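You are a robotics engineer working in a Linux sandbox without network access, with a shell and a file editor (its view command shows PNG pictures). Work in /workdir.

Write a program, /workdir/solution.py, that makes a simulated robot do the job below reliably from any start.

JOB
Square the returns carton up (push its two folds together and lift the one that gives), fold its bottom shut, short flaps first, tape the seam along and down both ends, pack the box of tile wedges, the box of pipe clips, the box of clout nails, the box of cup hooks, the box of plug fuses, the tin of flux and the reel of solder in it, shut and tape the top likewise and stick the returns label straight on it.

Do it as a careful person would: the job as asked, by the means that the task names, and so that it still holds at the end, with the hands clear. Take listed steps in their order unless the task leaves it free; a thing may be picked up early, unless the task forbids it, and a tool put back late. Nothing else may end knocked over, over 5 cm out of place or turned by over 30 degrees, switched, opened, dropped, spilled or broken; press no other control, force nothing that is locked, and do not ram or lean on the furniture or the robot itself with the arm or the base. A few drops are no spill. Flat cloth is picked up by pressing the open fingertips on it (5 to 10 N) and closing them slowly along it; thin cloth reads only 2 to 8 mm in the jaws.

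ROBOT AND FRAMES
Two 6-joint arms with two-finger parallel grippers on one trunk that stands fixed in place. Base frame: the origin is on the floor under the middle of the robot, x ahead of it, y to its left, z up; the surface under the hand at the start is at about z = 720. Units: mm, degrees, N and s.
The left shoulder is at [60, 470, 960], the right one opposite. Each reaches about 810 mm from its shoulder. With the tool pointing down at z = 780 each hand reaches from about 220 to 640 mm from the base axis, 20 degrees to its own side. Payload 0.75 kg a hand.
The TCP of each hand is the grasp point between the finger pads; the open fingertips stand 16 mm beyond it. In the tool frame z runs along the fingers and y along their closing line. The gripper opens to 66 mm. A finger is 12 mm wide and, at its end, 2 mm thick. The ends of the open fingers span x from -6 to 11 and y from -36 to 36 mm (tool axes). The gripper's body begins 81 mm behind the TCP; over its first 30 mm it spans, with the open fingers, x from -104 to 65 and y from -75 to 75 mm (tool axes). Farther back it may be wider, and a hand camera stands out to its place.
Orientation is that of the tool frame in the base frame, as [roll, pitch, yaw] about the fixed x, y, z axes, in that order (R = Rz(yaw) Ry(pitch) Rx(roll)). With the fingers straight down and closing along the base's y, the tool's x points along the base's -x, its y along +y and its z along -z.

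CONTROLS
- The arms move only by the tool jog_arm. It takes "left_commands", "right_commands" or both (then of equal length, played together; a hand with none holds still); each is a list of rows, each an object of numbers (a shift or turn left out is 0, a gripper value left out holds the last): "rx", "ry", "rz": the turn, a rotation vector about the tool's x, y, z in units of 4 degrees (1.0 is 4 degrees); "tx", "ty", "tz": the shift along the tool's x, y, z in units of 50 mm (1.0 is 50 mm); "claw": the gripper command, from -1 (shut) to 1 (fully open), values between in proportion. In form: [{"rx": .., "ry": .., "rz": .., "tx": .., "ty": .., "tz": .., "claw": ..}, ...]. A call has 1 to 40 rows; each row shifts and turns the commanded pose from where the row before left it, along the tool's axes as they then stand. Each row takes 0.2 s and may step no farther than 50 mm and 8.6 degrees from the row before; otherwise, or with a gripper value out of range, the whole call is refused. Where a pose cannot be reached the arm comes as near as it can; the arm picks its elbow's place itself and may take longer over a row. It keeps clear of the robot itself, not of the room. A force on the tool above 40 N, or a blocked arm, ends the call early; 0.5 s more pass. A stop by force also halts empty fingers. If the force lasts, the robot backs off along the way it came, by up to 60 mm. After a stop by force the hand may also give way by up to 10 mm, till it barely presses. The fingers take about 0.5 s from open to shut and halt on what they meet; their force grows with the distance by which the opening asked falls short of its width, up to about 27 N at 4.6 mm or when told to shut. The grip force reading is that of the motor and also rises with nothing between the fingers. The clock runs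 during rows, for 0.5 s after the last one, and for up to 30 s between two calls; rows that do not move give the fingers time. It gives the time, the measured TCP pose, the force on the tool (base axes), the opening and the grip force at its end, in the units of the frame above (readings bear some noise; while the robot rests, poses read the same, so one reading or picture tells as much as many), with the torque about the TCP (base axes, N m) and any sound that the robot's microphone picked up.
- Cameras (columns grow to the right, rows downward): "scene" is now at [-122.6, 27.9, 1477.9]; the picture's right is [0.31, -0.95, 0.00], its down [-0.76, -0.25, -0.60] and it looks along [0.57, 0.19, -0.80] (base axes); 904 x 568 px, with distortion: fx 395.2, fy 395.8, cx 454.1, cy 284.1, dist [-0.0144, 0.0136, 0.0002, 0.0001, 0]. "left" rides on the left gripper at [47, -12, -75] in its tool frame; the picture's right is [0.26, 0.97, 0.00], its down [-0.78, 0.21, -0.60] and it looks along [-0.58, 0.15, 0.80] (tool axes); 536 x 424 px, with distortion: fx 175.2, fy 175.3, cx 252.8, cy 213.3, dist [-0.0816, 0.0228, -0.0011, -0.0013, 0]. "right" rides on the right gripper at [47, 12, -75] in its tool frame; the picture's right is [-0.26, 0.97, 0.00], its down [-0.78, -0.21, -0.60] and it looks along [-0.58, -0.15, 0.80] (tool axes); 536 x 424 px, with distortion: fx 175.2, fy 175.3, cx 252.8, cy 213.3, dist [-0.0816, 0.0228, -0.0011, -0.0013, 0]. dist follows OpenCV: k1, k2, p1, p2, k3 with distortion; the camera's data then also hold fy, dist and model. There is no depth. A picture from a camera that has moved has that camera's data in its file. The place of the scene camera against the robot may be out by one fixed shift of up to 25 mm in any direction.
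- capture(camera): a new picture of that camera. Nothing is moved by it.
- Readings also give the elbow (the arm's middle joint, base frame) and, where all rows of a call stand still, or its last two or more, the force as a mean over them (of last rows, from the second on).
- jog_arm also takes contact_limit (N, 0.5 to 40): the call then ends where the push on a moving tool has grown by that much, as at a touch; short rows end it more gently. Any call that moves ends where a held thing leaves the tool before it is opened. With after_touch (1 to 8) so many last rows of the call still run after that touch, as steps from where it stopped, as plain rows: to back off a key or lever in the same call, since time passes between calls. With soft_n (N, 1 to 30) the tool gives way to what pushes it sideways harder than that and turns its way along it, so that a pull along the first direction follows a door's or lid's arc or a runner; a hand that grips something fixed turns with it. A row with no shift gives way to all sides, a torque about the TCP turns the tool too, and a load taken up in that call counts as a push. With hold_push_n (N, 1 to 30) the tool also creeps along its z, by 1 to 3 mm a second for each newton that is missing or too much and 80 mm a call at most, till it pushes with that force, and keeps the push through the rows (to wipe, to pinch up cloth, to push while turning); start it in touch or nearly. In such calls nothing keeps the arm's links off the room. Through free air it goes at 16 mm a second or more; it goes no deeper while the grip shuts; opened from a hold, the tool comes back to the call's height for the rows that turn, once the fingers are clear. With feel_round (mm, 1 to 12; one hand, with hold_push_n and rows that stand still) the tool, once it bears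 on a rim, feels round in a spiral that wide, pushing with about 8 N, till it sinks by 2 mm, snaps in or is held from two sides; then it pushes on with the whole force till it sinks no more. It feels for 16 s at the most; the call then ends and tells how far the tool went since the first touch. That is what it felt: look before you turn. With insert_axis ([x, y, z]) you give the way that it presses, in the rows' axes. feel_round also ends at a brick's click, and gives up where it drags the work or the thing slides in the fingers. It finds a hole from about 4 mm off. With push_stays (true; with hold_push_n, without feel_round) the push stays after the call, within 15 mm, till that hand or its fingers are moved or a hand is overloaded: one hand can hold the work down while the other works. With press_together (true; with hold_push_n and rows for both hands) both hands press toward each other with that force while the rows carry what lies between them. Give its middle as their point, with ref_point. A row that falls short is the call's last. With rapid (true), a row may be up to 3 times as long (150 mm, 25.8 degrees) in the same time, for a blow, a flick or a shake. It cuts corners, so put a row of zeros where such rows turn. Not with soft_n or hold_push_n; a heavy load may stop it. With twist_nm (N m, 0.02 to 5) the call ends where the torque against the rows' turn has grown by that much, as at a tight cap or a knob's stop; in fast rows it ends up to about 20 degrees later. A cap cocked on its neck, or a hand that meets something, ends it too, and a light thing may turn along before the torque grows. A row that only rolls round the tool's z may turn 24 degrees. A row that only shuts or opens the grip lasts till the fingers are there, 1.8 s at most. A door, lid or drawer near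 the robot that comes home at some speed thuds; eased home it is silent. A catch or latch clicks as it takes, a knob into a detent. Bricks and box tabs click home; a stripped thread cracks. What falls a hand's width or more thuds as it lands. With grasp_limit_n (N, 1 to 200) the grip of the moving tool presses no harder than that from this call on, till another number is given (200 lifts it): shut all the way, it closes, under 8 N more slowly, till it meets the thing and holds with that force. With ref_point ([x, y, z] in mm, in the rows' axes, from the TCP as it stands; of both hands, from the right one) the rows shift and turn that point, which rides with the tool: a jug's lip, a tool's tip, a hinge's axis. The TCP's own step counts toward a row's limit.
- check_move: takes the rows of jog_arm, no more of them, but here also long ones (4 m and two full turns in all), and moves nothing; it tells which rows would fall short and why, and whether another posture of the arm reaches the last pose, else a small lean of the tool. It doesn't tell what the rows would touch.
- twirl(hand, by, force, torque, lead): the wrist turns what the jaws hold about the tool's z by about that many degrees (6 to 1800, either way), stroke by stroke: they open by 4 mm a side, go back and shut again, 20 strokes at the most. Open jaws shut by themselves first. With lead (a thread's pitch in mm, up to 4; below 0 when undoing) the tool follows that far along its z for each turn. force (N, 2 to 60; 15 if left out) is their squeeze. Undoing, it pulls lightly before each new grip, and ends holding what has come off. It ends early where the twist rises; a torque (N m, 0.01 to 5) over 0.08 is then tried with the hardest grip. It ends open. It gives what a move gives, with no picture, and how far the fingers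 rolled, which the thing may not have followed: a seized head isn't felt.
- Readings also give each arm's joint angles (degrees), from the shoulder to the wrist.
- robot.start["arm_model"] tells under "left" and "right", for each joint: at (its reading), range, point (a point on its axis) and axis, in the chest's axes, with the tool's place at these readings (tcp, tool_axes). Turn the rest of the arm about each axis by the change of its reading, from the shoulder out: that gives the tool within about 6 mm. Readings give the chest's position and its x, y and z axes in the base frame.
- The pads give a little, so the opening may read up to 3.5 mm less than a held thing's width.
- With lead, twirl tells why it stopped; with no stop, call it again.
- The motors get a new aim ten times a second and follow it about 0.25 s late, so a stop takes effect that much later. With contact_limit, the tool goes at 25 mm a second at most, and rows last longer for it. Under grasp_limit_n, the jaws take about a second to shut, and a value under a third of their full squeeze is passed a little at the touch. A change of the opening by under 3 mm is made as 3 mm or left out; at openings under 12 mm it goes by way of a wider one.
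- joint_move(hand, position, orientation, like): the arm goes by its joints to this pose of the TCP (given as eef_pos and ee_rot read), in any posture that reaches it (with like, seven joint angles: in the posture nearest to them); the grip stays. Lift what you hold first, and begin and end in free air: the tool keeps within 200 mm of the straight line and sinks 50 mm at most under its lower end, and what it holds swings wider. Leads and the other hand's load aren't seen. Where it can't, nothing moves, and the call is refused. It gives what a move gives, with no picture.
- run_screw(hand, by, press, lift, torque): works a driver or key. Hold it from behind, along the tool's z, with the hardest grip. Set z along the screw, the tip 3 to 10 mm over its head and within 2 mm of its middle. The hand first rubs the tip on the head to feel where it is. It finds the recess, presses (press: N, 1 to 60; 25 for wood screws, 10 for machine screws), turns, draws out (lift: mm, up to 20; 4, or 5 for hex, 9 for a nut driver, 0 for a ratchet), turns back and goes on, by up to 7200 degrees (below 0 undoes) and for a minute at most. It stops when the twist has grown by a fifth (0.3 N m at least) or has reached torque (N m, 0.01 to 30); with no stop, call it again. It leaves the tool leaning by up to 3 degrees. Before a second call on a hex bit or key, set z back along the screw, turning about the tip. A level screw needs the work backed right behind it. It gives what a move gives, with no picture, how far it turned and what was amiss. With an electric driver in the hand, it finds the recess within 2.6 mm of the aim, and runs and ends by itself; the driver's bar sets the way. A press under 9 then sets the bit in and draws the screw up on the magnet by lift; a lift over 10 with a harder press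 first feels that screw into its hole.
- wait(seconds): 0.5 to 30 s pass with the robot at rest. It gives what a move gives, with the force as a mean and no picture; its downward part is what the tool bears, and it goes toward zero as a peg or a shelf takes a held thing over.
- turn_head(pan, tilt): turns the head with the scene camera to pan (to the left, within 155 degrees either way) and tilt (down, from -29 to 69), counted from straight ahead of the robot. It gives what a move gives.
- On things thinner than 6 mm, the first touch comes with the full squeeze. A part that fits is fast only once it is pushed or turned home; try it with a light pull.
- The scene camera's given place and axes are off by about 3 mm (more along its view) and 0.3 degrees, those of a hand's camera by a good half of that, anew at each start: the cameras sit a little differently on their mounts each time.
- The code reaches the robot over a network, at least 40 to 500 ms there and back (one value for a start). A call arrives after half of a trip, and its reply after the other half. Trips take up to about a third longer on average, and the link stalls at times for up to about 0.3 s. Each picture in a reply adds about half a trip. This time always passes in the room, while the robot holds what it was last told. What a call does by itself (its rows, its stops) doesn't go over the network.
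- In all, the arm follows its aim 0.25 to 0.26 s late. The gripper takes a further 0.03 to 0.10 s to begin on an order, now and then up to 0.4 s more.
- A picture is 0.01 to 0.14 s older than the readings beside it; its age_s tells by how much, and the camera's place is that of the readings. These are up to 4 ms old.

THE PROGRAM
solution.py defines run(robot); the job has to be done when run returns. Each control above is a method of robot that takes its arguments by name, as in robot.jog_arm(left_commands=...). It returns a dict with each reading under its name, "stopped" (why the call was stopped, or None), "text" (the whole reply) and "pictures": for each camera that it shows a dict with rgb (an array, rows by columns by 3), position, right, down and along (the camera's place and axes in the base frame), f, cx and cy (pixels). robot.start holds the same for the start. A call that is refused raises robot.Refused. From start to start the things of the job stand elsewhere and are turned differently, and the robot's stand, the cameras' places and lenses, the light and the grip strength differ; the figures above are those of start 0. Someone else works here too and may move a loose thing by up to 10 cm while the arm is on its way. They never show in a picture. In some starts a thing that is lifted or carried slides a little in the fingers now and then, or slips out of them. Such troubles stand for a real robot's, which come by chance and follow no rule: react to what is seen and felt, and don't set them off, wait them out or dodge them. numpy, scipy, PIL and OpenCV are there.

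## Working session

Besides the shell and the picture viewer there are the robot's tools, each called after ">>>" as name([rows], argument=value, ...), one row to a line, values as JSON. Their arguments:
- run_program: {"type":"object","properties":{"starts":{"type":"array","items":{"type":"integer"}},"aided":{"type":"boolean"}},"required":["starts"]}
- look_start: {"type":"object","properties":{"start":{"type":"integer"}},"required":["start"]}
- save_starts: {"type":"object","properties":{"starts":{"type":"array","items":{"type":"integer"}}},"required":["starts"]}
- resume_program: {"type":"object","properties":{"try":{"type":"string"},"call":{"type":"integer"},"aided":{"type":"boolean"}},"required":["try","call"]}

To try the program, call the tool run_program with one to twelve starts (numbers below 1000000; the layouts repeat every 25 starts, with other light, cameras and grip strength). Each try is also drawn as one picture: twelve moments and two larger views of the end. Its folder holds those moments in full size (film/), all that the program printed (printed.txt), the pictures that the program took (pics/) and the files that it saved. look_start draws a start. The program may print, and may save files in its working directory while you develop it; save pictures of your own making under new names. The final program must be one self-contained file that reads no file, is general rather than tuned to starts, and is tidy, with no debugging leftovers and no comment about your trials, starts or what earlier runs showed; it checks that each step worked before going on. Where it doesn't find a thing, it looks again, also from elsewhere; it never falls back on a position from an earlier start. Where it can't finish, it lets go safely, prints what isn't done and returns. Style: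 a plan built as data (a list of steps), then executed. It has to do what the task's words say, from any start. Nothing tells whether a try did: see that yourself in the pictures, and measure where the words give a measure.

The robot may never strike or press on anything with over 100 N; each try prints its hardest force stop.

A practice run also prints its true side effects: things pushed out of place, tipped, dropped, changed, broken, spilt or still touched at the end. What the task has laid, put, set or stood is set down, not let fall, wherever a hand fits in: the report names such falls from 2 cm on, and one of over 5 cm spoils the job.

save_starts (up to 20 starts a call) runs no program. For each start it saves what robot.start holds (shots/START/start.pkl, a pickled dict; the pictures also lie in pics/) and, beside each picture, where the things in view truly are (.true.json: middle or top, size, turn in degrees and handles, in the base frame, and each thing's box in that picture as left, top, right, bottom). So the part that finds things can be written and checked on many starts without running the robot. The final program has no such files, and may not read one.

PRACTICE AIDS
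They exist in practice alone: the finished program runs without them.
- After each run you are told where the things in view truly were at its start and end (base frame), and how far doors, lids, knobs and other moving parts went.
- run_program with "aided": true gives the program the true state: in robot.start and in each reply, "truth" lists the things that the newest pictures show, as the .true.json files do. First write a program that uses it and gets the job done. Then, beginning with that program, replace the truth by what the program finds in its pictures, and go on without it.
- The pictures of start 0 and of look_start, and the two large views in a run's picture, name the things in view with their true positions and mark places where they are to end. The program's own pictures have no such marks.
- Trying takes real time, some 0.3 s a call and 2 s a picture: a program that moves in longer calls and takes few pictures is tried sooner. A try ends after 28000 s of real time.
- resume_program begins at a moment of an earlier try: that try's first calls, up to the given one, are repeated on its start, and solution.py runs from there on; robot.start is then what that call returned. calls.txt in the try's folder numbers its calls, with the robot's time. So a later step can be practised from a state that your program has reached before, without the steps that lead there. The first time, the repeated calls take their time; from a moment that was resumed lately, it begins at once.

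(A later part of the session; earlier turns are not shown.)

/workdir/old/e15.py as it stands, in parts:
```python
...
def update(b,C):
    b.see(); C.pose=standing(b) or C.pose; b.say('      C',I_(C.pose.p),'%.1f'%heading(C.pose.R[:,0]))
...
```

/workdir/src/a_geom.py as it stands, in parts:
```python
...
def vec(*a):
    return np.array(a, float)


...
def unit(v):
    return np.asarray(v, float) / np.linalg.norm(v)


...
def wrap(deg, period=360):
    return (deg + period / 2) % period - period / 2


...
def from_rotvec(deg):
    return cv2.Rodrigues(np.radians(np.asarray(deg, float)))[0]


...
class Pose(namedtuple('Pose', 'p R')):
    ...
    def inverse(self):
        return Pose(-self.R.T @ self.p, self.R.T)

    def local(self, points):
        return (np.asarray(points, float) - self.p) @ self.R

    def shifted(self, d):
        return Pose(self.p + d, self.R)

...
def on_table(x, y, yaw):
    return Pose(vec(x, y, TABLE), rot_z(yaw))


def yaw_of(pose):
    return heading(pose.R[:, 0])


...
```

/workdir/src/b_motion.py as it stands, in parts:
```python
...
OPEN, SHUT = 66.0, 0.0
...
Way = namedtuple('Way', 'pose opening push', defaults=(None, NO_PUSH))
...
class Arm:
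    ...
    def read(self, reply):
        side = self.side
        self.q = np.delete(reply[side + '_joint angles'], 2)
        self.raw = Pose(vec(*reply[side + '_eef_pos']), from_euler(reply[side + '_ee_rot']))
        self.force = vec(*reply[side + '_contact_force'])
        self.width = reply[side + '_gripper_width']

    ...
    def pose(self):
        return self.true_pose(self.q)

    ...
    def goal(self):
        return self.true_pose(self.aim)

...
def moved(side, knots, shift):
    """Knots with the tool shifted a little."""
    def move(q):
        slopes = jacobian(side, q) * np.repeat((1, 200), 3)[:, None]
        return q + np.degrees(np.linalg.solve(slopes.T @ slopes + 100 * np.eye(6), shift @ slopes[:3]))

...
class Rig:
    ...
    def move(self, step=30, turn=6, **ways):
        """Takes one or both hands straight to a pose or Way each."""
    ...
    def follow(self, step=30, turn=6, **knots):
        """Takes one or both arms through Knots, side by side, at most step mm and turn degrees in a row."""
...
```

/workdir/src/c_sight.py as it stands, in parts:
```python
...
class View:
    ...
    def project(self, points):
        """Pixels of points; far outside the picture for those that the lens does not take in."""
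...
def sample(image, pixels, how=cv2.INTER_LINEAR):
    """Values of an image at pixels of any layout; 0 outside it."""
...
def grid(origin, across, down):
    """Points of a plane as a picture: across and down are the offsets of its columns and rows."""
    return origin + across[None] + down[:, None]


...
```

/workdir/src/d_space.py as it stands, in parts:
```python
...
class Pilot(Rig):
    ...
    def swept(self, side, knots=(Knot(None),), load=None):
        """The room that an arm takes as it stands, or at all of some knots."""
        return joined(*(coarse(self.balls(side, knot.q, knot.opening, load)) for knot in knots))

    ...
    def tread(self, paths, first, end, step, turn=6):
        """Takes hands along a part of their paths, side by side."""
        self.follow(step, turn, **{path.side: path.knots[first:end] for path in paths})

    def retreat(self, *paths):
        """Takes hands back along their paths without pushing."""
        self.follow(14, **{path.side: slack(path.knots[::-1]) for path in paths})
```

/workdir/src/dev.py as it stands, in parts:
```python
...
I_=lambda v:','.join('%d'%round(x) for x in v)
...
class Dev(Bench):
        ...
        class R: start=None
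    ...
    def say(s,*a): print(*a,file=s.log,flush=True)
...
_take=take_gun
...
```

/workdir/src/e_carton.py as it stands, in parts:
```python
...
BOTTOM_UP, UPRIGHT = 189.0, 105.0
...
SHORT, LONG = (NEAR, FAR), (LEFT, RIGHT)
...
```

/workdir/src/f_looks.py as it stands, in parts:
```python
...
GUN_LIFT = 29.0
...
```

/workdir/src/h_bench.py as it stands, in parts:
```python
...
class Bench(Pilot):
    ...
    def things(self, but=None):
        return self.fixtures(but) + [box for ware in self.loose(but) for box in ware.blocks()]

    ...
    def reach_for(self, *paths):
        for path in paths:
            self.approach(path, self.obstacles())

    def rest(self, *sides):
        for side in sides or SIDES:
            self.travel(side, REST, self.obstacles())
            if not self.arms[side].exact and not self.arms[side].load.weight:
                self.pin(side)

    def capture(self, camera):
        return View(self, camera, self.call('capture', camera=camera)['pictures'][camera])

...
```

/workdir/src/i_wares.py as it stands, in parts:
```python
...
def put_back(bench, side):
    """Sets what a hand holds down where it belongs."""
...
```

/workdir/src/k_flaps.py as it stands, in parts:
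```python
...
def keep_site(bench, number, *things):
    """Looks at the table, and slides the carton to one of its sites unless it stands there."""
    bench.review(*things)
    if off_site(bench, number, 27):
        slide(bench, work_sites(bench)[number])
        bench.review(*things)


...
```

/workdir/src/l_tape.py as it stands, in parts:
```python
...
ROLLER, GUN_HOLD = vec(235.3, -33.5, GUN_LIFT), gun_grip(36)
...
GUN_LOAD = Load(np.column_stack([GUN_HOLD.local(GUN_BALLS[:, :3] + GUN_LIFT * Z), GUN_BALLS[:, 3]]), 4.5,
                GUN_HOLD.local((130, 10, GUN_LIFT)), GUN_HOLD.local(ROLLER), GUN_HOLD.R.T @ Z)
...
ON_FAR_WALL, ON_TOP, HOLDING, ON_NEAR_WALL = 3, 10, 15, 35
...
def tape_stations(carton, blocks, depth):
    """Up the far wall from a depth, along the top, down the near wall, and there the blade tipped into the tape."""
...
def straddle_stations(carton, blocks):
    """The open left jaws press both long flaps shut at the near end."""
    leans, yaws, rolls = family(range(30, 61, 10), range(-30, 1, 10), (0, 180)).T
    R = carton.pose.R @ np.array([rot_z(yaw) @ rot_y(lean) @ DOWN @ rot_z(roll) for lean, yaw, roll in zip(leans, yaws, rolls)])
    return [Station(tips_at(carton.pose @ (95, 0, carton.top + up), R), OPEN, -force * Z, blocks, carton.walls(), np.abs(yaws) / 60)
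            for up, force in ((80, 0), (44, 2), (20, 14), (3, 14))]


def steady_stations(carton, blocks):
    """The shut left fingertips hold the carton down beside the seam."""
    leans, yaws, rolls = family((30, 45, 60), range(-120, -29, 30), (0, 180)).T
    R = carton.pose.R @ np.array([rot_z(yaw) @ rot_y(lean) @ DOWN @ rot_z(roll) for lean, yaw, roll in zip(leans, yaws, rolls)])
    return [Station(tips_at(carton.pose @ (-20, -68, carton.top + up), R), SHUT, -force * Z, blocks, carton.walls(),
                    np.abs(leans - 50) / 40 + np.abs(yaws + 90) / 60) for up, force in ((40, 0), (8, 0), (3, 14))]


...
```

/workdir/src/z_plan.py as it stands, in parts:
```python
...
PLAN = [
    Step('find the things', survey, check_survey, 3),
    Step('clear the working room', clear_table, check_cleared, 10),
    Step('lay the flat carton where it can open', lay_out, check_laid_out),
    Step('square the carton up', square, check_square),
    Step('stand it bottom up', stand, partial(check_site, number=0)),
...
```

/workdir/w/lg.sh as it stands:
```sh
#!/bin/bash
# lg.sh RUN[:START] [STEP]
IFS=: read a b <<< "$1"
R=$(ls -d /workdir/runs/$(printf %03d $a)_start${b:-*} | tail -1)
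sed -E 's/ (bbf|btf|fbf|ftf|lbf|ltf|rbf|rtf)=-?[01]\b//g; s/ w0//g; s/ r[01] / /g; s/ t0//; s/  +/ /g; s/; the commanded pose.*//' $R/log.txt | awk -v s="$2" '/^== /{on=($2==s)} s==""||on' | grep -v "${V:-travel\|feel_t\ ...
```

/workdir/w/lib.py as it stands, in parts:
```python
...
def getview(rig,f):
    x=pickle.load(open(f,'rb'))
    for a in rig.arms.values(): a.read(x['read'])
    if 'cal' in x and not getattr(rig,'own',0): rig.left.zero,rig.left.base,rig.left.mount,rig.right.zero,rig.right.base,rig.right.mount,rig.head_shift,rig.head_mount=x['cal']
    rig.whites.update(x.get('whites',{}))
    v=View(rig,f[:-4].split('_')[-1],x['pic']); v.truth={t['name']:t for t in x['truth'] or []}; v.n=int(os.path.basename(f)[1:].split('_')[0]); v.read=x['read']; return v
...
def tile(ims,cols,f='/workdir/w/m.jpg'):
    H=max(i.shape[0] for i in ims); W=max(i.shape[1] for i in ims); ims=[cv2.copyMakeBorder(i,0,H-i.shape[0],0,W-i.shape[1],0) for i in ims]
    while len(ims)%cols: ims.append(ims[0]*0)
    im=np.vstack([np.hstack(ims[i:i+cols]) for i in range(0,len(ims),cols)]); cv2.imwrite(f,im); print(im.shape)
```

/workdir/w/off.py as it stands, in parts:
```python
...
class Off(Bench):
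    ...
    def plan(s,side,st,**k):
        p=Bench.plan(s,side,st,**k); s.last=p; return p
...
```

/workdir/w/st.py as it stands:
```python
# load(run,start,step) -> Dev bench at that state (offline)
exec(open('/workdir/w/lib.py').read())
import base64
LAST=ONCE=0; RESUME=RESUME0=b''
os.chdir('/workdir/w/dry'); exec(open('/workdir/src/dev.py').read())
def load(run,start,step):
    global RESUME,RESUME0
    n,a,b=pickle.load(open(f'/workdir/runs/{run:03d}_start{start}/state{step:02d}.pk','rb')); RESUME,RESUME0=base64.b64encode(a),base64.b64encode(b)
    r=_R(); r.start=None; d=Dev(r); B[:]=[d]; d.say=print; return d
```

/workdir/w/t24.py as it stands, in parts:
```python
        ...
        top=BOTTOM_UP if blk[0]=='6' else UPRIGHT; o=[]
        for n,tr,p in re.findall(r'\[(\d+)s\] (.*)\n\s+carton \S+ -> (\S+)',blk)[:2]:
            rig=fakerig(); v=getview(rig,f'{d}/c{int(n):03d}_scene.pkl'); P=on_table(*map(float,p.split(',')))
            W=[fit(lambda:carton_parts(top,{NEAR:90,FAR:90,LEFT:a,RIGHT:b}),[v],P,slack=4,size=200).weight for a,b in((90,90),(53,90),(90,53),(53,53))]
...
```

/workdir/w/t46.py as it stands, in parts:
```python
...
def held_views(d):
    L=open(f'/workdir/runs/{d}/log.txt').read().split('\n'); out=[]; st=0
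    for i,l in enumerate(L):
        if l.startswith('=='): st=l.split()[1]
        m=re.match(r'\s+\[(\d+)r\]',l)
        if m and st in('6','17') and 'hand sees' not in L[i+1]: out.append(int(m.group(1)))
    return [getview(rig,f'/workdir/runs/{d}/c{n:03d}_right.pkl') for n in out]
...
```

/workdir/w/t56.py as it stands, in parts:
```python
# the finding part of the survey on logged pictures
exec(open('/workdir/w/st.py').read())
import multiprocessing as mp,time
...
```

```bash
cd /workdir; for s in 135 137 138 140 142 143 146 147 148 149; do echo "## $s"; for k in 6 17; do w/lg.sh 97:$s $k | grep -E "tape R|take_gun R|hand sees" | cut -c1-120; echo; done; done
```

```text
## 135
 hand sees tape gun q0.53 342,-522,14 -> 344,-524,15 err -3,0,0
 hand sees tape gun q0.54 344,-524,15 -> 347,-523,16 err 0,1,1
182 take_gun R 394,-510,742 e 1,1,2 F -5,0,11 w50
184 take_gun R 419,-510,809 e 0,0,-1 F 0,-1,-6 w22
188 tape R 542,-105,1033 e -4,4,-5 F 10,3,-4 w22
190 tape R 345,-46,1072 e -2,2,-5 F 0,-3,1 w22 heard:rip, snap, rip, rip heard:rip
197 tape R 112,25,1010 e -5,1,0 F -7,2,0 w22 heard:rip, rip, rip, rip, rip heard:rip
199 tape R 144,16,1122 e -2,2,-1 F 1,1,-7 w22 heard:rip, snap

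 hand sees tape gun q0.58 344,-513,11 -> 348,-516,13 err -2,0,1
 hand sees tape gun q0.61 348,-516,13 -> 353,-514,13 err 3,2,1
374 take_gun R 397,-505,741 e -1,0,0 F -4,1,6 w50
376 take_gun R 422,-506,810 e -1,-1,0 F 0,-1,-6 w22
380 tape R 552,-118,965 e -5,6,-4 F 9,1,-5 w22 heard:rip
382 tape R 406,-44,1004 e -2,3,-2 r2 F 3,3,1 w22 heard:rip, rip heard:rip, rip
389 tape R 167,78,927 e -6,3,1 F -8,3,0 w22 heard:rip, rip, rip, rip, rip heard:rip
391 tape R 200,63,1040 e 1,2,0 F 0,2,-6 w22 heard:rip, rip, snap

## 137
 hand sees tape gun q0.60 349,-350,-7 -> 347,-349,-6 err -4,-1,1
 hand sees tape gun q0.59 347,-349,-6 -> 361,-350,-7 err 10,-2,0
163 take_gun R 396,-354,741 e -2,0,0 F -2,-1,3 w50
165 take_gun R 422,-354,811 e -1,1,0 F 0,1,-6 w22
169 tape R 535,-104,1035 e -6,7,-3 r2 F 10,3,-3 w22
171 tape R 341,-46,1069 e -4,0,-9 r2 F 0,-4,1 w23 heard:rip heard:rip, rip
178 tape R 111,31,1009 e -3,1,-1 F -6,2,-1 w22 heard:rip, rip, rip, rip, rip heard:rip
180 tape R 143,22,1122 e -2,3,-2 F 0,1,-6 w22 heard:rip, snap

 hand sees tape gun q0.60 354,-351,-4 -> 354,-352,-4 err -3,-3,1
 hand sees tape gun q0.56 354,-352,-4 -> 360,-350,-4 err 3,-1,1
351 take_gun R 403,-356,739 e -2,-1,-1 F -3,-2,4 w50
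353 take_gun R 429,-355,807 e -1,1,-3 F -1,0,-6 w22
357 tape R 541,-105,964 e -10,13,-5 r2 F 8,2,-6 w23
359 tape R 398,-39,998 e -3,1,-8 F 2,4,0 w23 heard:rip
366 tape R 157,86,928 e -8,5,2 r2 F -8,6,2 w22 heard:rip, rip, rip, rip heard:rip
368 tape R 193,68,1035 e 1,1,-4 F 0,1,-7 w22 heard:rip, rip, snap

## 138
 hand sees tape gun q0.62 384,-552,-4 -> 387,-556,-4 err 4,-2,0
 hand sees tape gun q0.55 387,-556,-4 -> 394,-556,-3 err 11,-2,1
152 take_gun R 436,-564,745 e -2,-5,5 F -2,0,3 w50
154 take_gun R 460,-563,813 e -3,-5,3 F 1,-2,-7 w22
158 tape R 546,-104,1029 e 1,3,-9 r2 F 12,3,-3 w22
161 tape R 345,-42,1073 e -1,7,-4 F 1,0,1 w22 heard:rip, rip SHORT row 13hort by 11.0 mm and 3.0 degrees) heard:rip, rip
168 tape R 114,23,1004 e 1,4,-6 F -6,4,0 w22 heard:rip, rip, rip, rip, rip, rip heard:rip
170 tape R 151,16,1120 e 2,7,-4 F 0,1,-7 w22 heard:rip, snap

 hand sees tape gun q0.64 392,-547,-5 -> 396,-552,-5 err 4,-2,0
 hand sees tape gun q0.49 396,-552,-5 -> 400,-552,-3 err 8,-2,2
331 take_gun R 448,-557,742 e 1,-1,2 F -5,1,10 w50
333 take_gun R 471,-558,808 e -1,-2,-2 F 2,0,-6 w22
337 tape R 556,-121,962 e -2,1,-7 F 9,1,-6 w22 heard:rip
339 tape R 407,-46,1001 e -2,-1,-5 F 2,1,3 w22 heard:rip, rip, rip heard:rip
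346 tape R 169,74,924 e -4,-2,-3 F -7,2,0 w22 heard:rip, rip, rip, rip, rip heard:rip
348 tape R 202,62,1037 e -1,1,-2 F 0,1,-7 w22 heard:rip, snap

## 140
 hand sees tape gun q0.42 377,-568,1 -> 377,-569,1 err -9,-2,0
 hand sees tape gun q0.55 377,-569,1 -> 381,-568,2 err -5,-1,1
163 take_gun R 426,-568,740 e -2,0,0 F -4,1,6 w50
165 take_gun R 451,-569,807 e -2,-1,-3 F 1,-1,-6 w22
169 tape R 527,-102,1034 e -6,6,-4 r2 F 10,2,-3 w22
171 tape R 320,-52,1063 e -2,0,-7 r2 F 0,-3,2 w22 heard:rip heard:rip, rip, rip
178 tape R 106,8,1007 e 7,0,-4 F -3,2,-3 w22 heard:rip, rip, rip, rip, rip, rip
180 tape R 138,-3,1120 e -1,0,-4 F 0,1,-6 w22

 hand sees tape gun q0.43 383,-563,-6 -> 382,-564,-5 err -9,-1,1
 hand sees tape gun q0.60 382,-564,-5 -> 387,-564,-5 err -4,-1,1
367 take_gun R 430,-566,739 e -4,2,-1 F -2,1,2 w50
369 take_gun R 458,-569,809 e 0,-1,-2 F 1,-1,-6 w22
373 tape R 544,-111,964 e -7,9,-5 F 9,1,-5 w22
375 tape R 400,-39,997 e -1,3,-9 F 3,3,2 w22 heard:rip
382 tape R 157,87,926 e -9,6,0 r2 F -7,5,0 w22 heard:rip, rip, rip, rip, rip heard:rip
384 tape R 192,71,1039 e 0,3,-1 F 0,0,-7 w22 heard:rip, snap

## 142
 hand sees tape gun q0.69 463,-505,3 -> 464,-506,3 err 8,-2,0
 hand sees tape gun q0.58 464,-506,3 -> 464,-505,5 err 8,-1,2
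152 take_gun R 514,-502,743 e 0,1,3 F -6,0,8 w50
154 take_gun R 536,-503,809 e -2,1,0 F 2,2,-7 w22
157 tape R 542,-111,1038 e -2,3,0 F 10,2,-4 w22 heard:rip
159 tape R 347,-43,1073 e -2,1,-4 F 0,-3,3 w22 heard:snap, rip, rip heard:rip
166 tape R 118,39,1013 e -4,1,3 F -7,2,-1 w22 heard:rip, rip, rip, rip, rip heard:rip
168 tape R 151,29,1124 e 0,1,0 F 0,2,-7 w22 heard:rip, snap


## 143
 hand sees tape gun q0.39 387,-396,6 -> 387,-396,7 err 5,2,2
 hand sees tape gun q0.40 387,-396,7 -> 405,-393,5 err 23,5,0
187 take_gun R 438,-390,742 e 0,0,1 F -2,1,3 w50
189 take_gun R 461,-390,809 e -1,0,-1 F 2,2,-7 w22
192 tape R 548,-114,1035 e -1,0,-3 F 11,1,-4 w22
194 tape R 338,-49,1064 e -3,0,-5 F 0,-2,2 w22 heard:rip, snap, rip, rip heard:rip
201 tape R 118,20,1011 e -2,-1,0 F -7,3,0 w22 heard:rip, rip, rip, rip, rip heard:rip
203 tape R 153,9,1121 e 1,-1,-2 F 0,2,-6 w22 heard:rip, snap

 hand sees tape gun q0.39 387,-396,6 -> 391,-396,6 err 6,3,1
 hand sees tape gun q0.44 391,-396,6 -> 404,-394,7 err 19,5,2
363 take_gun R 440,-391,741 e -2,-1,0 F -2,0,2 w50
365 take_gun R 464,-390,808 e -2,0,-2 F 2,1,-6 w22
369 tape R 545,-114,965 e -4,2,-4 F 9,1,-5 w22 heard:rip
371 tape R 398,-40,1000 e -1,-2,-6 F 2,2,3 w22 heard:rip, rip heard:rip, rip
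378 tape R 163,81,926 e -1,-1,0 F -7,2,-1 w22 heard:rip, rip, rip, rip, rip heard:rip
380 tape R 195,66,1038 e 0,0,-1 F 0,1,-7 w22 heard:rip, rip, snap

## 146
 hand sees tape gun q0.53 369,-351,-12 -> 370,-354,-11 err -3,-7,1
 hand sees tape gun q0.60 370,-354,-11 -> 387,-356,-11 err 14,-9,1
164 take_gun R 416,-365,740 e -4,-1,0 F -5,-3,8 w50
166 take_gun R 441,-364,808 e -2,1,-1 F 0,0,-7 w22
169 tape R 539,-107,1032 e -6,6,-6 r2 F 10,2,-3 w23
171 tape R 344,-53,1069 e -2,1,-8 r3 F -1,-4,0 w24 heard:rip heard:rip, rip
178 tape R 122,12,1007 e 8,-4,-4 F -2,1,-2 w24 heard:rip, rip, rip, rip, rip
180 tape R 155,5,1124 e -1,1,0 F 0,1,-7 w24 heard:snap

 hand sees tape gun q0.58 382,-350,-18 -> 380,-351,-17 err -4,-7,1
 hand sees tape gun q0.57 380,-351,-17 -> 394,-354,-17 err 10,-10,1
358 take_gun R 427,-365,740 e -3,1,0 F -4,-2,6 w50
360 take_gun R 451,-367,809 e -1,1,0 F 1,1,-7 w22
363 tape R 554,-116,965 e -7,10,-4 r2 F 10,1,-5 w22
365 tape R 403,-57,1002 e -3,2,-4 F 3,3,2 w22 heard:rip heard:rip
372 tape R 152,50,931 e -12,3,5 r2 F -8,5,2 w22 heard:rip, rip, rip, rip, rip heard:rip
374 tape R 187,38,1040 e -2,2,0 F 0,2,-8 w22 heard:rip, snap

## 147
 hand sees tape gun q0.53 330,-449,5 -> 330,-446,6 err -2,2,1
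 hand sees tape gun q0.64 330,-446,6 -> 339,-444,6 err 7,4,1
215 take_gun R 378,-442,740 e -3,-2,0 F -3,0,5 w50
217 take_gun R 403,-443,809 e -2,-2,-1 F 1,-1,-9 w22
221 tape R 540,-115,1034 e -3,3,-3 F 9,2,-5 w22
223 tape R 346,-48,1070 e -2,0,-7 F 0,-2,1 w22 heard:rip heard:rip, rip
230 tape R 126,32,1010 e 5,-2,-1 F -3,2,-2 w22 heard:snap
232 tape R 159,20,1120 e 1,-1,-3 F 1,1,-7 w22
 hand sees tape gun q0.60 339,-446,1 -> 339,-443,2 err -2,3,1
 hand sees tape gun q0.58 339,-443,2 -> 344,-444,3 err 3,2,2
252 take_gun R 392,-441,742 e 2,0,1 F -5,0,14 w50
254 take_gun R 414,-442,809 e -1,-1,-2 F 0,0,-8 w22
257 tape R 543,-115,1032 e -1,3,-6 r2 F 9,2,-4 w22
259 tape R 347,-48,1071 e -2,0,-6 F -1,-3,3 w22 heard:rip heard:rip, rip
266 tape R 119,35,1009 e -2,1,-2 F -7,2,0 w22 heard:rip, rip, rip, rip, rip heard:rip
268 tape R 155,22,1119 e 2,-1,-4 F 0,2,-6 w22 heard:rip, snap

 hand sees tape gun q0.60 338,-447,2 -> 338,-446,4 err -2,2,2
 hand sees tape gun q0.65 338,-446,4 -> 346,-445,4 err 6,3,2
428 take_gun R 392,-442,742 e 2,0,1 F -7,-1,14 w50
430 take_gun R 413,-444,808 e 0,-1,-2 F 1,0,-9 w22
434 tape R 557,-120,963 e -1,6,-6 F 8,1,-6 w22
436 tape R 406,-47,1001 e -2,0,-5 F 3,3,2 w22 heard:rip, rip, rip heard:rip, rip
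443 tape R 171,74,926 e -3,-2,-1 F -7,4,0 w22 heard:rip, rip, rip, rip, rip heard:rip
445 tape R 204,59,1035 e 1,-1,-5 F 0,1,-6 w22 heard:rip, rip, snap

## 148
 hand sees tape gun q0.60 331,-401,2 -> 329,-397,3 err -5,-1,1
 hand sees tape gun q0.62 329,-397,3 -> 337,-395,3 err 3,1,1
168 take_gun R 379,-395,740 e -1,-1,-1 F -3,-1,6 w50
170 take_gun R 406,-395,807 e 1,0,-4 F 0,1,-7 w22
173 tape R 543,-120,1032 e -4,5,-6 r2 F 9,1,-5 w22
175 tape R 359,-61,1077 e -3,0,-7 F 1,0,2 w22 heard:rip, rip heard:rip, rip
182 tape R 123,21,1010 e 1,-1,0 F -8,1,-2 w22 heard:rip, rip, rip, rip, rip heard:rip
184 tape R 156,11,1120 e 0,0,-3 F 0,1,-6 w22 heard:rip, snap

 hand sees tape gun q0.56 338,-403,2 -> 336,-400,3 err -4,-2,1
 hand sees tape gun q0.65 336,-400,3 -> 344,-398,3 err 4,0,1
357 take_gun R 388,-398,741 e 1,-1,1 F -3,0,8 w50
359 take_gun R 413,-401,808 e 1,-2,-2 F 0,1,-7 w22
363 tape R 560,-121,967 e -4,3,-1 F 9,1,-5 w22 heard:rip
365 tape R 413,-49,1003 e -1,-1,-3 F 3,2,2 w22 heard:rip, rip, rip heard:rip, rip
372 tape R 180,70,925 e 3,0,-1 F -6,2,-2 w22 heard:rip, rip, rip, rip, rip heard:rip
374 tape R 213,52,1036 e 3,-1,-3 F -1,2,-7 w22 heard:rip, snap

## 149
 hand sees tape gun q0.69 252,-521,2 -> 254,-520,3 err -3,1,1
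 hand sees tape gun q0.61 254,-520,3 -> 268,-519,3 err 11,2,1
198 take_gun R 303,-518,741 e -2,-1,1 F -1,0,4 w50
200 take_gun R 329,-516,811 e 0,0,0 F -1,-1,-7 w22
204 tape R 541,-115,1034 e -3,5,-4 F 11,3,-4 w22
206 tape R 344,-58,1068 e -1,2,-9 F 0,-2,0 w23 heard:rip heard:rip
213 tape R 123,10,1008 e 10,0,-3 F -4,2,-1 w23 heard:rip, rip, rip, rip, rip heard:snap, rip
215 tape R 156,-2,1123 e 1,0,0 F -1,0,-6 w23 heard:snap

 hand sees tape gun q0.66 265,-517,-4 -> 263,-515,-4 err -5,2,1
 hand sees tape gun q0.57 263,-515,-4 -> 274,-515,-4 err 6,2,1
378 take_gun R 312,-518,741 e -2,1,1 F -1,0,3 w50
380 take_gun R 338,-515,810 e -1,2,0 F 0,-1,-9 w22
384 tape R 554,-116,968 e -5,8,-1 r2 F 10,2,-5 w22 heard:rip
386 tape R 408,-44,1001 e -2,2,-5 F 3,2,1 w23 heard:snap, rip
393 tape R 167,82,931 e -8,5,4 F -8,5,2 w22 heard:rip, rip, rip, rip, rip heard:rip
395 tape R 201,66,1039 e 1,2,0 F 0,1,-7 w22 heard:rip, snap
```

```bash
cd /workdir; cat > w/t60.py <<'Q'
# t60.py RUN STEP starts.. : rectified near wall + top in the last scene picture of a tape step
exec(open('/workdir/w/st.py').read())
import re
run,step=int(sys.argv[1]),int(sys.argv[2]); ims=[]
for s in sys.argv[3:]:
    d=f'/workdir/runs/{run:03d}_start{s}'
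    try: b=load(run,int(s),step+1)
    except FileNotFoundError: continue
    txt=open(d+'/log.txt').read().split(f'== {step} ')[1].split('\n== ')[0]
    n=re.findall(r'\[(\d+)s\]',txt)[-1]; v=getview(b,f'{d}/c{int(n):03d}_scene.pkl'); c=b.carton
    ys=np.linspace(-100,100,200)[:,None]
    top=sample(v.rgb,v.project(grid(c.pose@(0,0,c.top),ys*c.pose.R[:,1],np.linspace(-135,124,259)[:,None]*c.pose.R[:,0])),cv2.INTER_CUBIC)
    wall=sample(v.rgb,v.project(grid(c.pose@(124,0,c.top),ys*c.pose.R[:,1],-np.linspace(0,105,105)[:,None]*Z)),cv2.INTER_CUBIC)
    im=np.vstack([top,wall])[:,:,::-1]; im=np.clip(im.astype(float)*170/np.median(im),0,255).astype(np.uint8).copy(); cv2.putText(im,s,(3,14),0,0.5,(0,0,255),1); ims.append(im)
tile(ims,6)
Q
python3 w/t60.py 97 6 135 137 138 140 142 143 146 147 148 149; cp w/m.jpg w/m1.jpg; python3 w/t60.py 97 17 135 137 138 140 142 143 146 147 148 149
```

```text
(728, 1200, 3)
(728, 1200, 3)
```

View /workdir/w/m1.jpg

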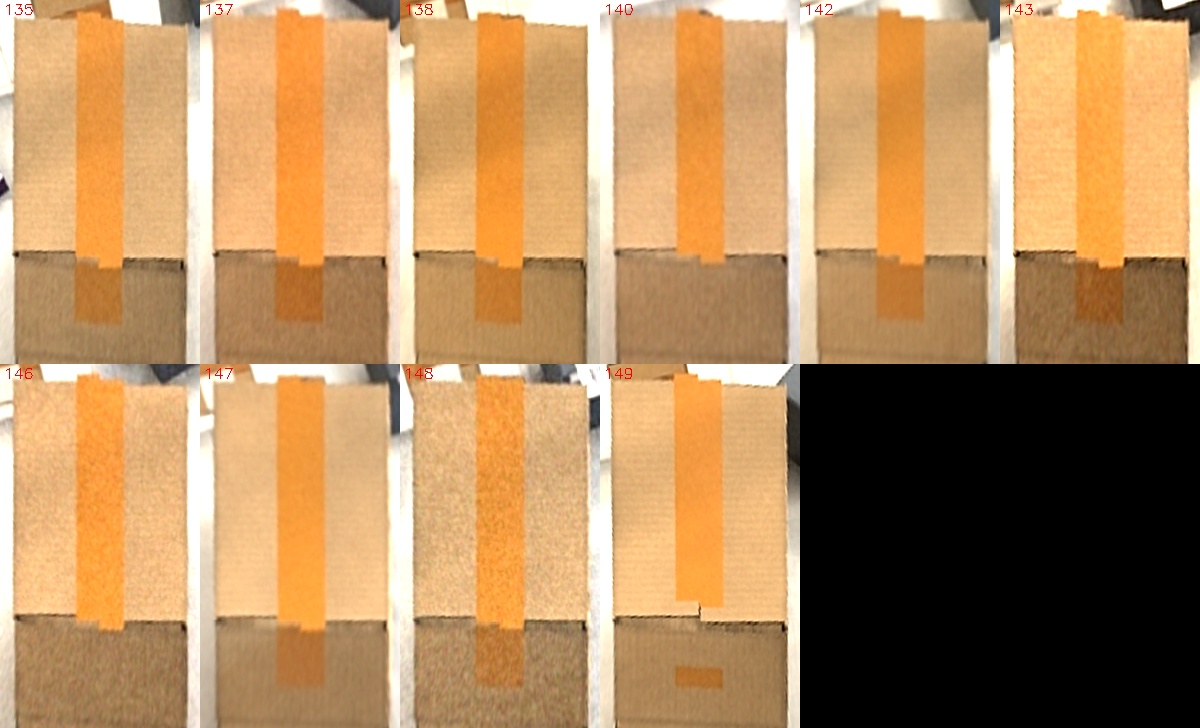

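View /workdir/w/m.jpg

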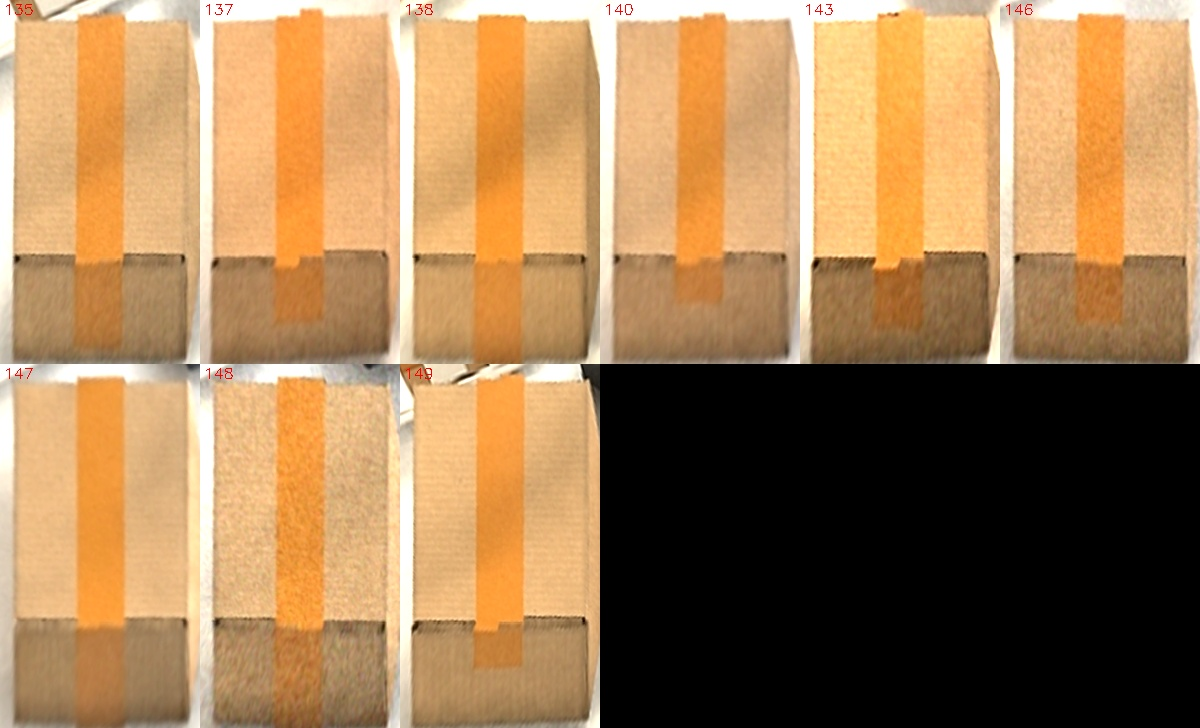

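```bash
cd /workdir; cat w/t46.py; cat src/dev.py; python3 - <<'Q'
import pickle,glob
x=pickle.load(open('/workdir/runs/097_start140/'+sorted(f.split('/')[-1] for f in glob.glob('/workdir/runs/097_start140/c16*_scene.pkl'))[-1],'rb'))
for t in x['truth']: 
    if 'gun' in t['name'] or 'carton' in t['name']: print(t)
Q
grep -n "def gun_parts" -A16 src/f_looks.py
```

```text
exec(open('/workdir/w/lib.py').read())
import re
rig=fakerig()
def outline(im,v,parts,pose,col):
    for p in parts[1:]:
        px=v.project(pose@p.points)
        cv2.polylines(im,[cv2.convexHull(np.int32(px))],True,col,1)
def held_views(d):
    L=open(f'/workdir/runs/{d}/log.txt').read().split('\n'); out=[]; st=0
    for i,l in enumerate(L):
        if l.startswith('=='): st=l.split()[1]
        m=re.match(r'\s+\[(\d+)r\]',l)
        if m and st in('6','17') and 'hand sees' not in L[i+1]: out.append(int(m.group(1)))
    return [getview(rig,f'/workdir/runs/{d}/c{n:03d}_right.pkl') for n in out]
if __name__=='__main__':
  ims=[]
  for d in ('095_start145','095_start137','095_start138'):
    for v in held_views(d)[:4]:
        tool=rig.right.true_pose(np.delete(v.read['right_joint angles'],2))
        P=tool@GUN_HOLD.inverse()
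        im=v.rgb[...,::-1].copy(); outline(im,v,GUN_PARTS,P,(0,255,0)); cv2.putText(im,f'{d[-3:]} {v.n}',(110,20),0,.6,(0,255,255)); ims.append(im[:330,100:420])
        t=v.truth.get('red tape gun'); print(d,v.n,t and np.round(P.local(t['handles'][0])),t and np.round(P.local(t['centre'])),t and t['tilt'])
  tile(ims,4)

# ======== DEV ONLY
import pickle,base64,time,traceback,io,sys
I_=lambda v:','.join('%d'%round(x) for x in v)
P_=lambda P:I_([*P.p[:2],yaw_of(P)])
def getcal(s): return [s.left.zero,s.left.base,s.left.mount,s.right.zero,s.right.base,s.right.mount,s.head_shift,s.head_mount]
class PK(pickle.Pickler):
    def persistent_id(s,o):
        if isinstance(o,type) and globals().get(o.__name__) is o and o.__module__==Pose.__module__: return o.__name__
        if isinstance(o,Thing): return 'thing:'+o.name
        if isinstance(o,Load):
            for n in('NO_LOAD','GUN_LOAD','LABEL_LOAD'):
                if o is globals()[n]: return n
class UPK(pickle.Unpickler):
    def persistent_load(s,n): return type('F',(),{'__new__':lambda *a:None}) if n=='Fit' else s.things[n[6:]] if n.startswith('thing:') else globals()[n]
class Dev(Bench):
    def __init__(s,robot):
        s.n=0; s.snd=[]; s.log=open('log.txt','w'); s.T={}; s.last=robot.start; s.tag=''; s.first=0
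        if not RESUME: Bench.__init__(s,robot); return
        class R: start=None
        u=UPK(io.BytesIO(base64.b64decode(RESUME))); last=pickle.load(io.BytesIO(base64.b64decode(RESUME0))); R.start=last; Bench.__init__(s,R); s.robot=robot
        u.things={t.name:t for t in(s.gun,s.label,*s.wares)}; st=u.load()
        for h in SIDES: s.arms[h].__dict__.update(st['arms'][h].__dict__)
        for n,d in st['things'].items(): u.things[n].__dict__.update(d)
        s.__dict__.update(st['own']); s.last=last
    def keep(s,i):
        s.first=i; skip=('robot','log','arms','left','right','wares','gun','label','last','lastfit')
        st=dict(arms=s.arms,things={t.name:{k:v for k,v in t.__dict__.items() if k in('pose','slot','last')} for t in(s.gun,s.label,*s.wares)},own={k:v for k,v in s.__dict__.items() if k not in skip})
        f=io.BytesIO(); PK(f).dump(st); pickle.dump((s.n,f.getvalue(),pickle.dumps(s.plain())),open(f'state{i:02d}.pk','wb'))
    def plain(s): return {k:v for k,v in s.last.items() if k not in('pictures','truth','arm_model')}
    def say(s,*a): print(*a,file=s.log,flush=True)
    def call(s,control,**k):
        s.n+=1
        try: r=Bench.call(s,control,**k)
        except s.robot.Refused as e: s.say('   REFUSED',control,str(e)[:200]); raise
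        if 'left_eef_pos' in r: s.last=r
        s.snd+=['SHORT '+v[:6]+v[-32:] for k_,v in r.items() if 'out of reach' in k_]
        if r.get('heard'): s.snd.append('heard:'+r['heard'][:60])
        if control=='capture':
            for t in r.get('truth') or []: s.T[t['name']]=dict(t,seen=s.n)
            c=k['camera']; pickle.dump(dict(cal=getcal(s),pic=r['pictures'][c],truth=r.get('truth'),read=s.plain(),whites=dict(s.whites)),open(f'c{s.n:03d}_{c}.pkl','wb'))
            o=[]
            for n,t in s.T.items():
                if t['seen']!=s.n or c!='scene': continue
                if n=='returns carton': o.append(f"C {I_(t['centre'])} y{t['yaw']:.0f} t{t['tilt']}")
                elif 'now' in t: o.append(''.join(w[0] for w in n.split()[2:])+f"={t['now']:.0f}")
            s.say(f'   [{s.n}{c[0]}]',*sorted(o))
        return r
    def show(s,hs):
        snd,s.snd=s.snd,[]; f=sys._getframe(2)
        while f.f_code.co_name in('play','follow','tread','move','approach','reach_for','retreat','grip'): f=f.f_back
        s.say(s.n,s.tag or f.f_code.co_name,*[f"{h[0].upper()} {I_(a.pose.p)} e {I_(a.pose.p-a.goal.p)} r{a.pose.angle_to(a.goal):.0f}{' Q'+I_(a.q-a.aim) if np.abs(a.q-a.aim).max()>8 else ''} F {I_(a.force)} w{a.width:.0f}" for h in hs for a in [s.arms[h]]],*snd); s.tag=''
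    def play(s,rows,tries=3):
        try: Bench.play(s,rows,tries)
        except Trouble as e: s.say('   TROUBLE',str(e)[:150]); s.show(list(rows)); raise
        s.show(list(rows))
    def grip(s,**k): Bench.grip(s,**k); s.tag='grip'; s.show(list(k))
    def true(s,th):
        t=s.T.get('red tape gun' if th is s.gun else th.name)
        if not t or not th.pose: return ''
        P=on_table(*t['handles'][0][:2],t['yaw']) if th is s.gun else on_table(*t['centre'][:2],t['yaw']+90*(th is s.label))
        return 'err '+I_([*(th.pose.p-P.p)[:2],wrap(yaw_of(th.pose)-yaw_of(P),1 if getattr(th,'round',0) else 180)])
    def sight(s,*a,**k): s.lastfit=Bench.sight(s,*a,**k); return s.lastfit
    def confirm(s,th,view):
        was=th.pose
        try: return Bench.confirm(s,th,view)
        finally: now,th.pose=th.pose,s.lastfit.pose; s.say('   hand sees',th.name,'q%.2f'%s.lastfit.quality,P_(was),'->',P_(s.lastfit.pose),s.true(th)); th.pose=now
    def find(s,th,views):
        ok=Bench.find(s,th,views); s.say('   find',th.name,len(views),ok and P_(th.pose)+' q%.2f'%s.lastfit.quality,s.true(th)); return ok
    def sight_carton(s,*a,**k): f=Bench.sight_carton(s,*a,**k); s.say('   carton',P_(s.carton.pose),'->',P_(f.pose),I_(f.shape),'q%.2f'%f.quality); return f
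def _wrap(name,tell):
    f=globals()[name]
    def g(*a,**k): r=f(*a,**k); tell(r,*a); return r
    globals()[name]=g
B=[]
_wrap('tape_cover',lambda r,*a:B[0].say('   cover %.2f'%r))
_wrap('stuck_label',lambda r,*a:B[0].say('   label',I_([*B[0].carton.pose.local(r.pose.p)[:2],wrap(yaw_of(r.pose)-yaw_of(B[0].carton.pose),180)]),'q%.2f'%r.quality))
_wrap('calibrate',lambda r,*a:B[0].say('   calibrated',r))
_wrap('sight_tube',lambda r,b:b.say('   tube',P_(b.carton.pose),'%.0f'%b.carton.angle))
def run(robot):
    b=Dev(robot); B[:]=[b]; globals()['print']=lambda *a,**k:(__import__('builtins').print(*a,**k),k or b.say('!!',*a))
    try:
        for i,step in list(enumerate(PLAN))[b.first:LAST+1]:
            b.keep(i); b.say(f"== {i} {step.words} n={b.n} t={b.last.get('t',0):.0f} cpu={time.process_time():.0f}")
            if ONCE: step=step._replace(tries=ONCE)
            if not carry_out(b,step): print('FAILED at',i); give_up(b); return
        b.keep(i+1); b.say(f"== end n={b.n} t={b.last.get('t',0):.0f} cpu={time.process_time():.0f}"); print('done')
    except Exception: b.say(traceback.format_exc()[-900:]); print('CRASH',traceback.format_exc()[-200:])
_wrap('feel_table',lambda r,b,p:b.say('   felt',p.side,np.round(b.arms[p.side].base,1)))
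def resync(b):
    for a in b.arms.values(): a.read(b.robot.start); a.restart(); a.opening=a.width if a.width>3 else 0
    b.rest()
_take=take_gun
def take_gun(b):
    _take(b); b.capture('scene')
{'name': 'returns carton', 'centre': [400.0, 11.0, 856.0], 'size': [240.0, 101.0, 4.0], 'yaw': 166.0, 'tilt': 90, 'foot_top_z': [806.0, 907.0]}
{'name': 'returns carton inside', 'top': [378.0, -73.0, 901.0], 'size': [228.0, 158.0], 'yaw': 166.0}
{'name': 'returns carton right bottom flap', 'centre': [298.0, -54.0, 903.0], 'handles': [[339.0, -37.0, 903.0]], 'moves': 'turns', 'axis': [0.29, 0.96, 0.0], 'pivot': [257.0, -41.0, 903.0], 'now': 90.0, 'shut_open': [90.0, 0.0]}
{'name': 'returns carton right wall', 'centre': [257.0, -41.0, 856.0], 'moves': 'turns', 'axis': [0.0, 0.0, 1.0], 'pivot': [283.0, 40.0, 856.0], 'now': 87.7, 'shut_open': [90.0, 0.0]}
{'name': 'red tape gun', 'centre': [506.0, -549.0, 816.0], 'size': [307.0, 125.0, 58.0], 'yaw': 2.0, 'tilt': 1, 'foot_top_z': [785.0, 847.0], 'handles': [[413.0, -569.0, 817.0]]}
{'name': 'returns carton back bottom flap', 'centre': [361.0, -113.0, 907.0], 'handles': [[332.0, -70.0, 907.0]], 'moves': 'turns', 'axis': [-0.97, 0.25, 0.0], 'pivot': [350.0, -155.0, 907.0], 'now': 90.3, 'shut_open': [90.0, 0.0]}
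{'name': 'returns carton front bottom flap', 'centre': [389.0, -30.0, 907.0], 'handles': [[418.0, -74.0, 907.0]], 'moves': 'turns', 'axis': [0.97, -0.25, 0.0], 'pivot': [399.0, 11.0, 907.0], 'now': 90.3, 'shut_open': [90.0, 0.0]}
{'name': 'returns carton back wall', 'centre': [350.0, -155.0, 856.0], 'moves': 'turns', 'axis': [0.0, 0.0, 1.0], 'pivot': [234.0, -123.0, 856.0], 'now': 92.3, 'shut_open': [90.0, 0.0]}
```

```bash
cd /workdir; grep -n "GUN_PARTS" -A14 src/f_looks.py | head -30; grep -n "GUN_LIFT" src/*.py | head -3; cat > x/e60.py <<'Q'

def probe(b,tag):
    v=b.capture('scene'); t=b.T['red tape gun']; ci=b.T.get('returns carton inside'); arm=b.right
    if t['seen']!=b.n: b.say('   PROBE',tag,'unseen'); return
    P=arm.pose@GUN_HOLD.inverse(); h=vec(*t['handles'][0]); d=unit(vec(*t['centre'])-h); d0=unit(P.R@vec(93.6,16.7,0))
    ax=np.cross(d0,d); R=from_rotvec(np.degrees(ax))@P.R; roller=h+R@(ROLLER-GUN_LIFT*Z); c=b.carton
    C=on_table(*ci['top'][:2],yaw_of(c.pose)+wrap(ci['yaw']-yaw_of(c.pose),180)) if ci else c.pose
    L=lambda p,C=C:I_(C.local(p)-c.top*Z)
    b.say('   PROBE',tag,'true',L(roller),'model',L(P@ROLLER,c.pose),'goal',L(arm.goal@GUN_LOAD.point,c.pose),'| handle',I_(P.local(h)-GUN_LIFT*Z),'rot',I_(np.degrees(P.R.T@ax)),'| carton',I_(c.pose.local(C.p)[:2]),'F',I_(c.pose.R.T@arm.force),'w%.1f'%arm.width)
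def seek(b,knots,axis,tag):
    arm=b.right
    for i in range(4):
        probe(b,tag)
        miss=(arm.pose@GUN_LOAD.point-arm.goal@GUN_LOAD.point)@axis
        if i and miss<4: break
        knots=moved('right',knots,0.8*np.clip(miss,-10,10)*axis); b.follow(5,3,right=knots[:1])
    return knots
def tape(bench):
    carton = bench.carton
    keep_site(bench, 0 if carton.top == BOTTOM_UP else 2, bench.gun)
    seam, blocks = carton.pose.R[:, 0], bench.things(bench.gun)
    stations = tape_stations(carton, blocks, 56 if carton.top == BOTTOM_UP else 43)
    run = bench.plan('right', stations, turn=11, beside=[None], load=GUN_LOAD)
    first, second = (bench.swept('right', knots, GUN_LOAD) for knots in (run.knots[:HOLDING], run.knots[HOLDING - 1:]))
    press = bench.plan('left', straddle_stations(carton, blocks), beside=[None, None, None, first])
    steady = bench.plan('left', steady_stations(carton, blocks), beside=[second])
    bench.reach_for(press)
    bench.tread([press], 1, None, 8)
    carton.folds.update(dict.fromkeys(LONG, 90))
    _take(bench); probe(bench,'lifted'); bench.capture('right')
    bench.reach_for(run); probe(bench,'first'); bench.capture('right')
    bench.tread([run], 1, ON_FAR_WALL, 5, 3)
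    k=seek(bench,run.knots[ON_FAR_WALL-1:ON_TOP],seam,'far'); bench.capture('right')
    for j in range(1,len(k)):
        bench.follow(5,3,right=k[j:j+1]); probe(bench,'up%d'%j)
    bench.follow(5, 3, right=run.knots[ON_TOP:HOLDING]); probe(bench,'holding')
    for way in (bench.left.goal, bench.left.goal.shifted(40 * Z),
                Way(bench.left.goal.shifted(carton.pose.R @ (30, -70, 50)), SHUT)):
        bench.move(left=way)
    bench.reach_for(steady)
    bench.tread([steady], 1, None, 8)
    bench.tread([run], HOLDING, ON_NEAR_WALL-5, 6, 3); probe(bench,'last top')
    for j in range(ON_NEAR_WALL-5,ON_NEAR_WALL):
        bench.tread([run], j, j+1, 6, 3); probe(bench,'over%d'%j)
    k=seek(bench,run.knots[ON_NEAR_WALL-1:],-seam,'near'); bench.capture('right')
    for j in range(1,len(k)-3):
        bench.follow(5,3,right=k[j:j+1]); probe(bench,'down%d'%j)
    bench.follow(5,3,right=k[-3:])
    bench.retreat(steady)
    bench.rest('left')
    put_back(bench, 'right')
PLAN[6]=PLAN[6]._replace(**{f:tape for f in PLAN[6]._fields if getattr(getattr(PLAN[6],f),'__name__','')=='tape'})
Q
cat src/z_plan.py
```

```text
64:GUN_PARTS = [Part('red', family((-58, 68), (-11, 11), (14, 44))), Part('dim', drum(235, -34, 11, (4, 54))),
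65-             Part('tape', drum(131, 25, 54, (4, 54))), Part(None, drum(131, 25, 53, (54,))),
66-             Part('red', drum(131, 25, 37, (55,)))]
67-# The label's axes start under its middle, with x toward the feeder that it stands out from.
68-LABEL_LIFT = 75.0
69-LABEL_PARTS = [Part('dark', family((-25, 83), (-59, 59), (0, LABEL_LIFT - 1))), Part('pale', plate(114, 76, LABEL_LIFT), Z),
70-               Part(None, plate(100, 64, LABEL_LIFT), Z)]
71-
72-
73-def tube_parts(angle):
74-    """The carton lying open-ended on its front wall, with its side walls raised by an angle toward -y."""
75-    c, s = cos_sin(abs(angle))
76-    ring = np.array([(120, 2), (-120, 2), (-120 - 170 * c - 2 * s, 6 + 170 * s), (120 - 170 * c + 2 * s, 6 + 170 * s)])
77-    return [Part('card', np.array([(x, y, z + dz) for x in (-reach, reach) for y, z in (ring[i - 1], ring[i]) for dz in (-2, 2)]))
78-            for i, reach in enumerate((133, 137, 133, 137))]
src/f_looks.py:63:GUN_LIFT = 29.0
src/l_tape.py:10:ROLLER, GUN_HOLD = vec(235.3, -33.5, GUN_LIFT), gun_grip(36)
src/l_tape.py:14:GUN_LOAD = Load(np.column_stack([GUN_HOLD.local(GUN_BALLS[:, :3] + GUN_LIFT * Z), GUN_BALLS[:, 3]]), 4.5,


# ---------------------------------------------------------------- the plan

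Step = namedtuple('Step', 'words act check tries', defaults=(5,))
PLAN = [
    Step('find the things', survey, check_survey, 3),
    Step('clear the working room', clear_table, check_cleared, 10),
    Step('lay the flat carton where it can open', lay_out, check_laid_out),
    Step('square the carton up', square, check_square),
    Step('stand it bottom up', stand, partial(check_site, number=0)),
    Step('fold the bottom shut', fold_bottom, check_flaps),
    Step('tape the bottom', tape, check_tape),
    Step('turn the carton over', turn_over, partial(check_site, number=1)),
    *(Step(f'pack the {row[0]}', partial(pack, number=i), partial(check_packed, number=i), 8) for i, row in enumerate(WARES)),
    Step('slide the carton clear of the robot', partial(keep_site, number=2), partial(check_site, number=2)),
    Step('fold the top shut', fold_top, check_flaps),
    Step('tape the top', tape, check_tape),
    Step('stick the label on', stick_label, check_label),
    Step('press the label down', press_label, check_label_straight, 2),
    Step('leave the tape gun in its place', settle_gun, check_gun),
]


def back_out(bench, side):
    """Takes a hand out of touch: the gun straight up, anything else back the way it came."""
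    arm = bench.arms[side]
    if arm.held and arm.width < arm.held.width - 8:
        arm.held.thing.near = arm.pose.p
        arm.load, arm.held = NO_LOAD, None
    if not arm.held and arm.load is not LABEL_LOAD and arm.opening == SHUT and arm.width > 1.5:
        bench.grip(**{side: min(arm.width + 16, OPEN)})
    apart = np.array([np.abs(q - arm.aim).sum() for q in arm.trail or [arm.aim]])
    trail = arm.trail[:1 + np.argmax(apart < apart.min() + 3)]
    if arm.load is GUN_LOAD:
        bench.move(10, right=arm.goal.shifted(max(0, 1000 - arm.goal.p[2], 40) * Z))
    elif len(trail) > 1:
        bench.follow(14, **{side: [Knot(q) for q in trail[::-1]]})


def recover(bench):
    """Gets both hands free and empty after something has gone wrong."""
    for side in sorted(SIDES[::-1], key=lambda side: bench.arms[side].held is not None) * 3:
        with suppress(Trouble, bench.robot.Refused):
            back_out(bench, side)
            if bench.arms[side].held:
                put_back(bench, side)
            bench.rest(side)


def carry_out(bench, step):
    """Does a step and checks it, again if need be. Tells whether it worked."""
    for _ in range(step.tries):
        try:
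            step.act(bench)
            step.check(bench)
            return True
        except (Trouble, bench.robot.Refused) as trouble:
            print(f'{step.words}: {trouble}')
            recover(bench)
    return False


def lower(bench, side):
    """Sets what a hand holds down on the nearest free spot of the table."""
    arm = bench.arms[side]
    thing, tool, home, width = arm.held
    for shift in sorted(family(range(-150, 151, 30), range(-150, 151, 30), (0,)), key=norm)[1:]:
        footprint = joined(*(ground(box, 5) for box in thing.blocks(home.shifted(shift))))
        inside = np.all((footprint.centres[:, :2] > bench.low) & (footprint.centres[:, :2] < bench.high))
        if inside and gap_to_blocks(footprint, bench.obstacles()) > 0:
            arm.held = Held(thing, tool.shifted(shift), home.shifted(shift), width)
            with suppress(OutOfReach):
                return put_back(bench, side)


def give_up(bench):
    """Lets go of whatever a hand still has, low over where it came from, and takes the hands clear."""
    recover(bench)
    with suppress(Trouble, bench.robot.Refused):
        if bench.right.load is LABEL_LOAD:
            return_label(bench)
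        for side, arm in bench.arms.items():
            if arm.held:
                lower(bench, side)
    recover(bench)


def run(robot):
    bench = Bench(robot)
    for number, step in enumerate(PLAN):
        if not carry_out(bench, step):
            give_up(bench)
            print('Not done:', '; '.join(later.words for later in PLAN[number:]))
            return
    print('The job is done.')
```

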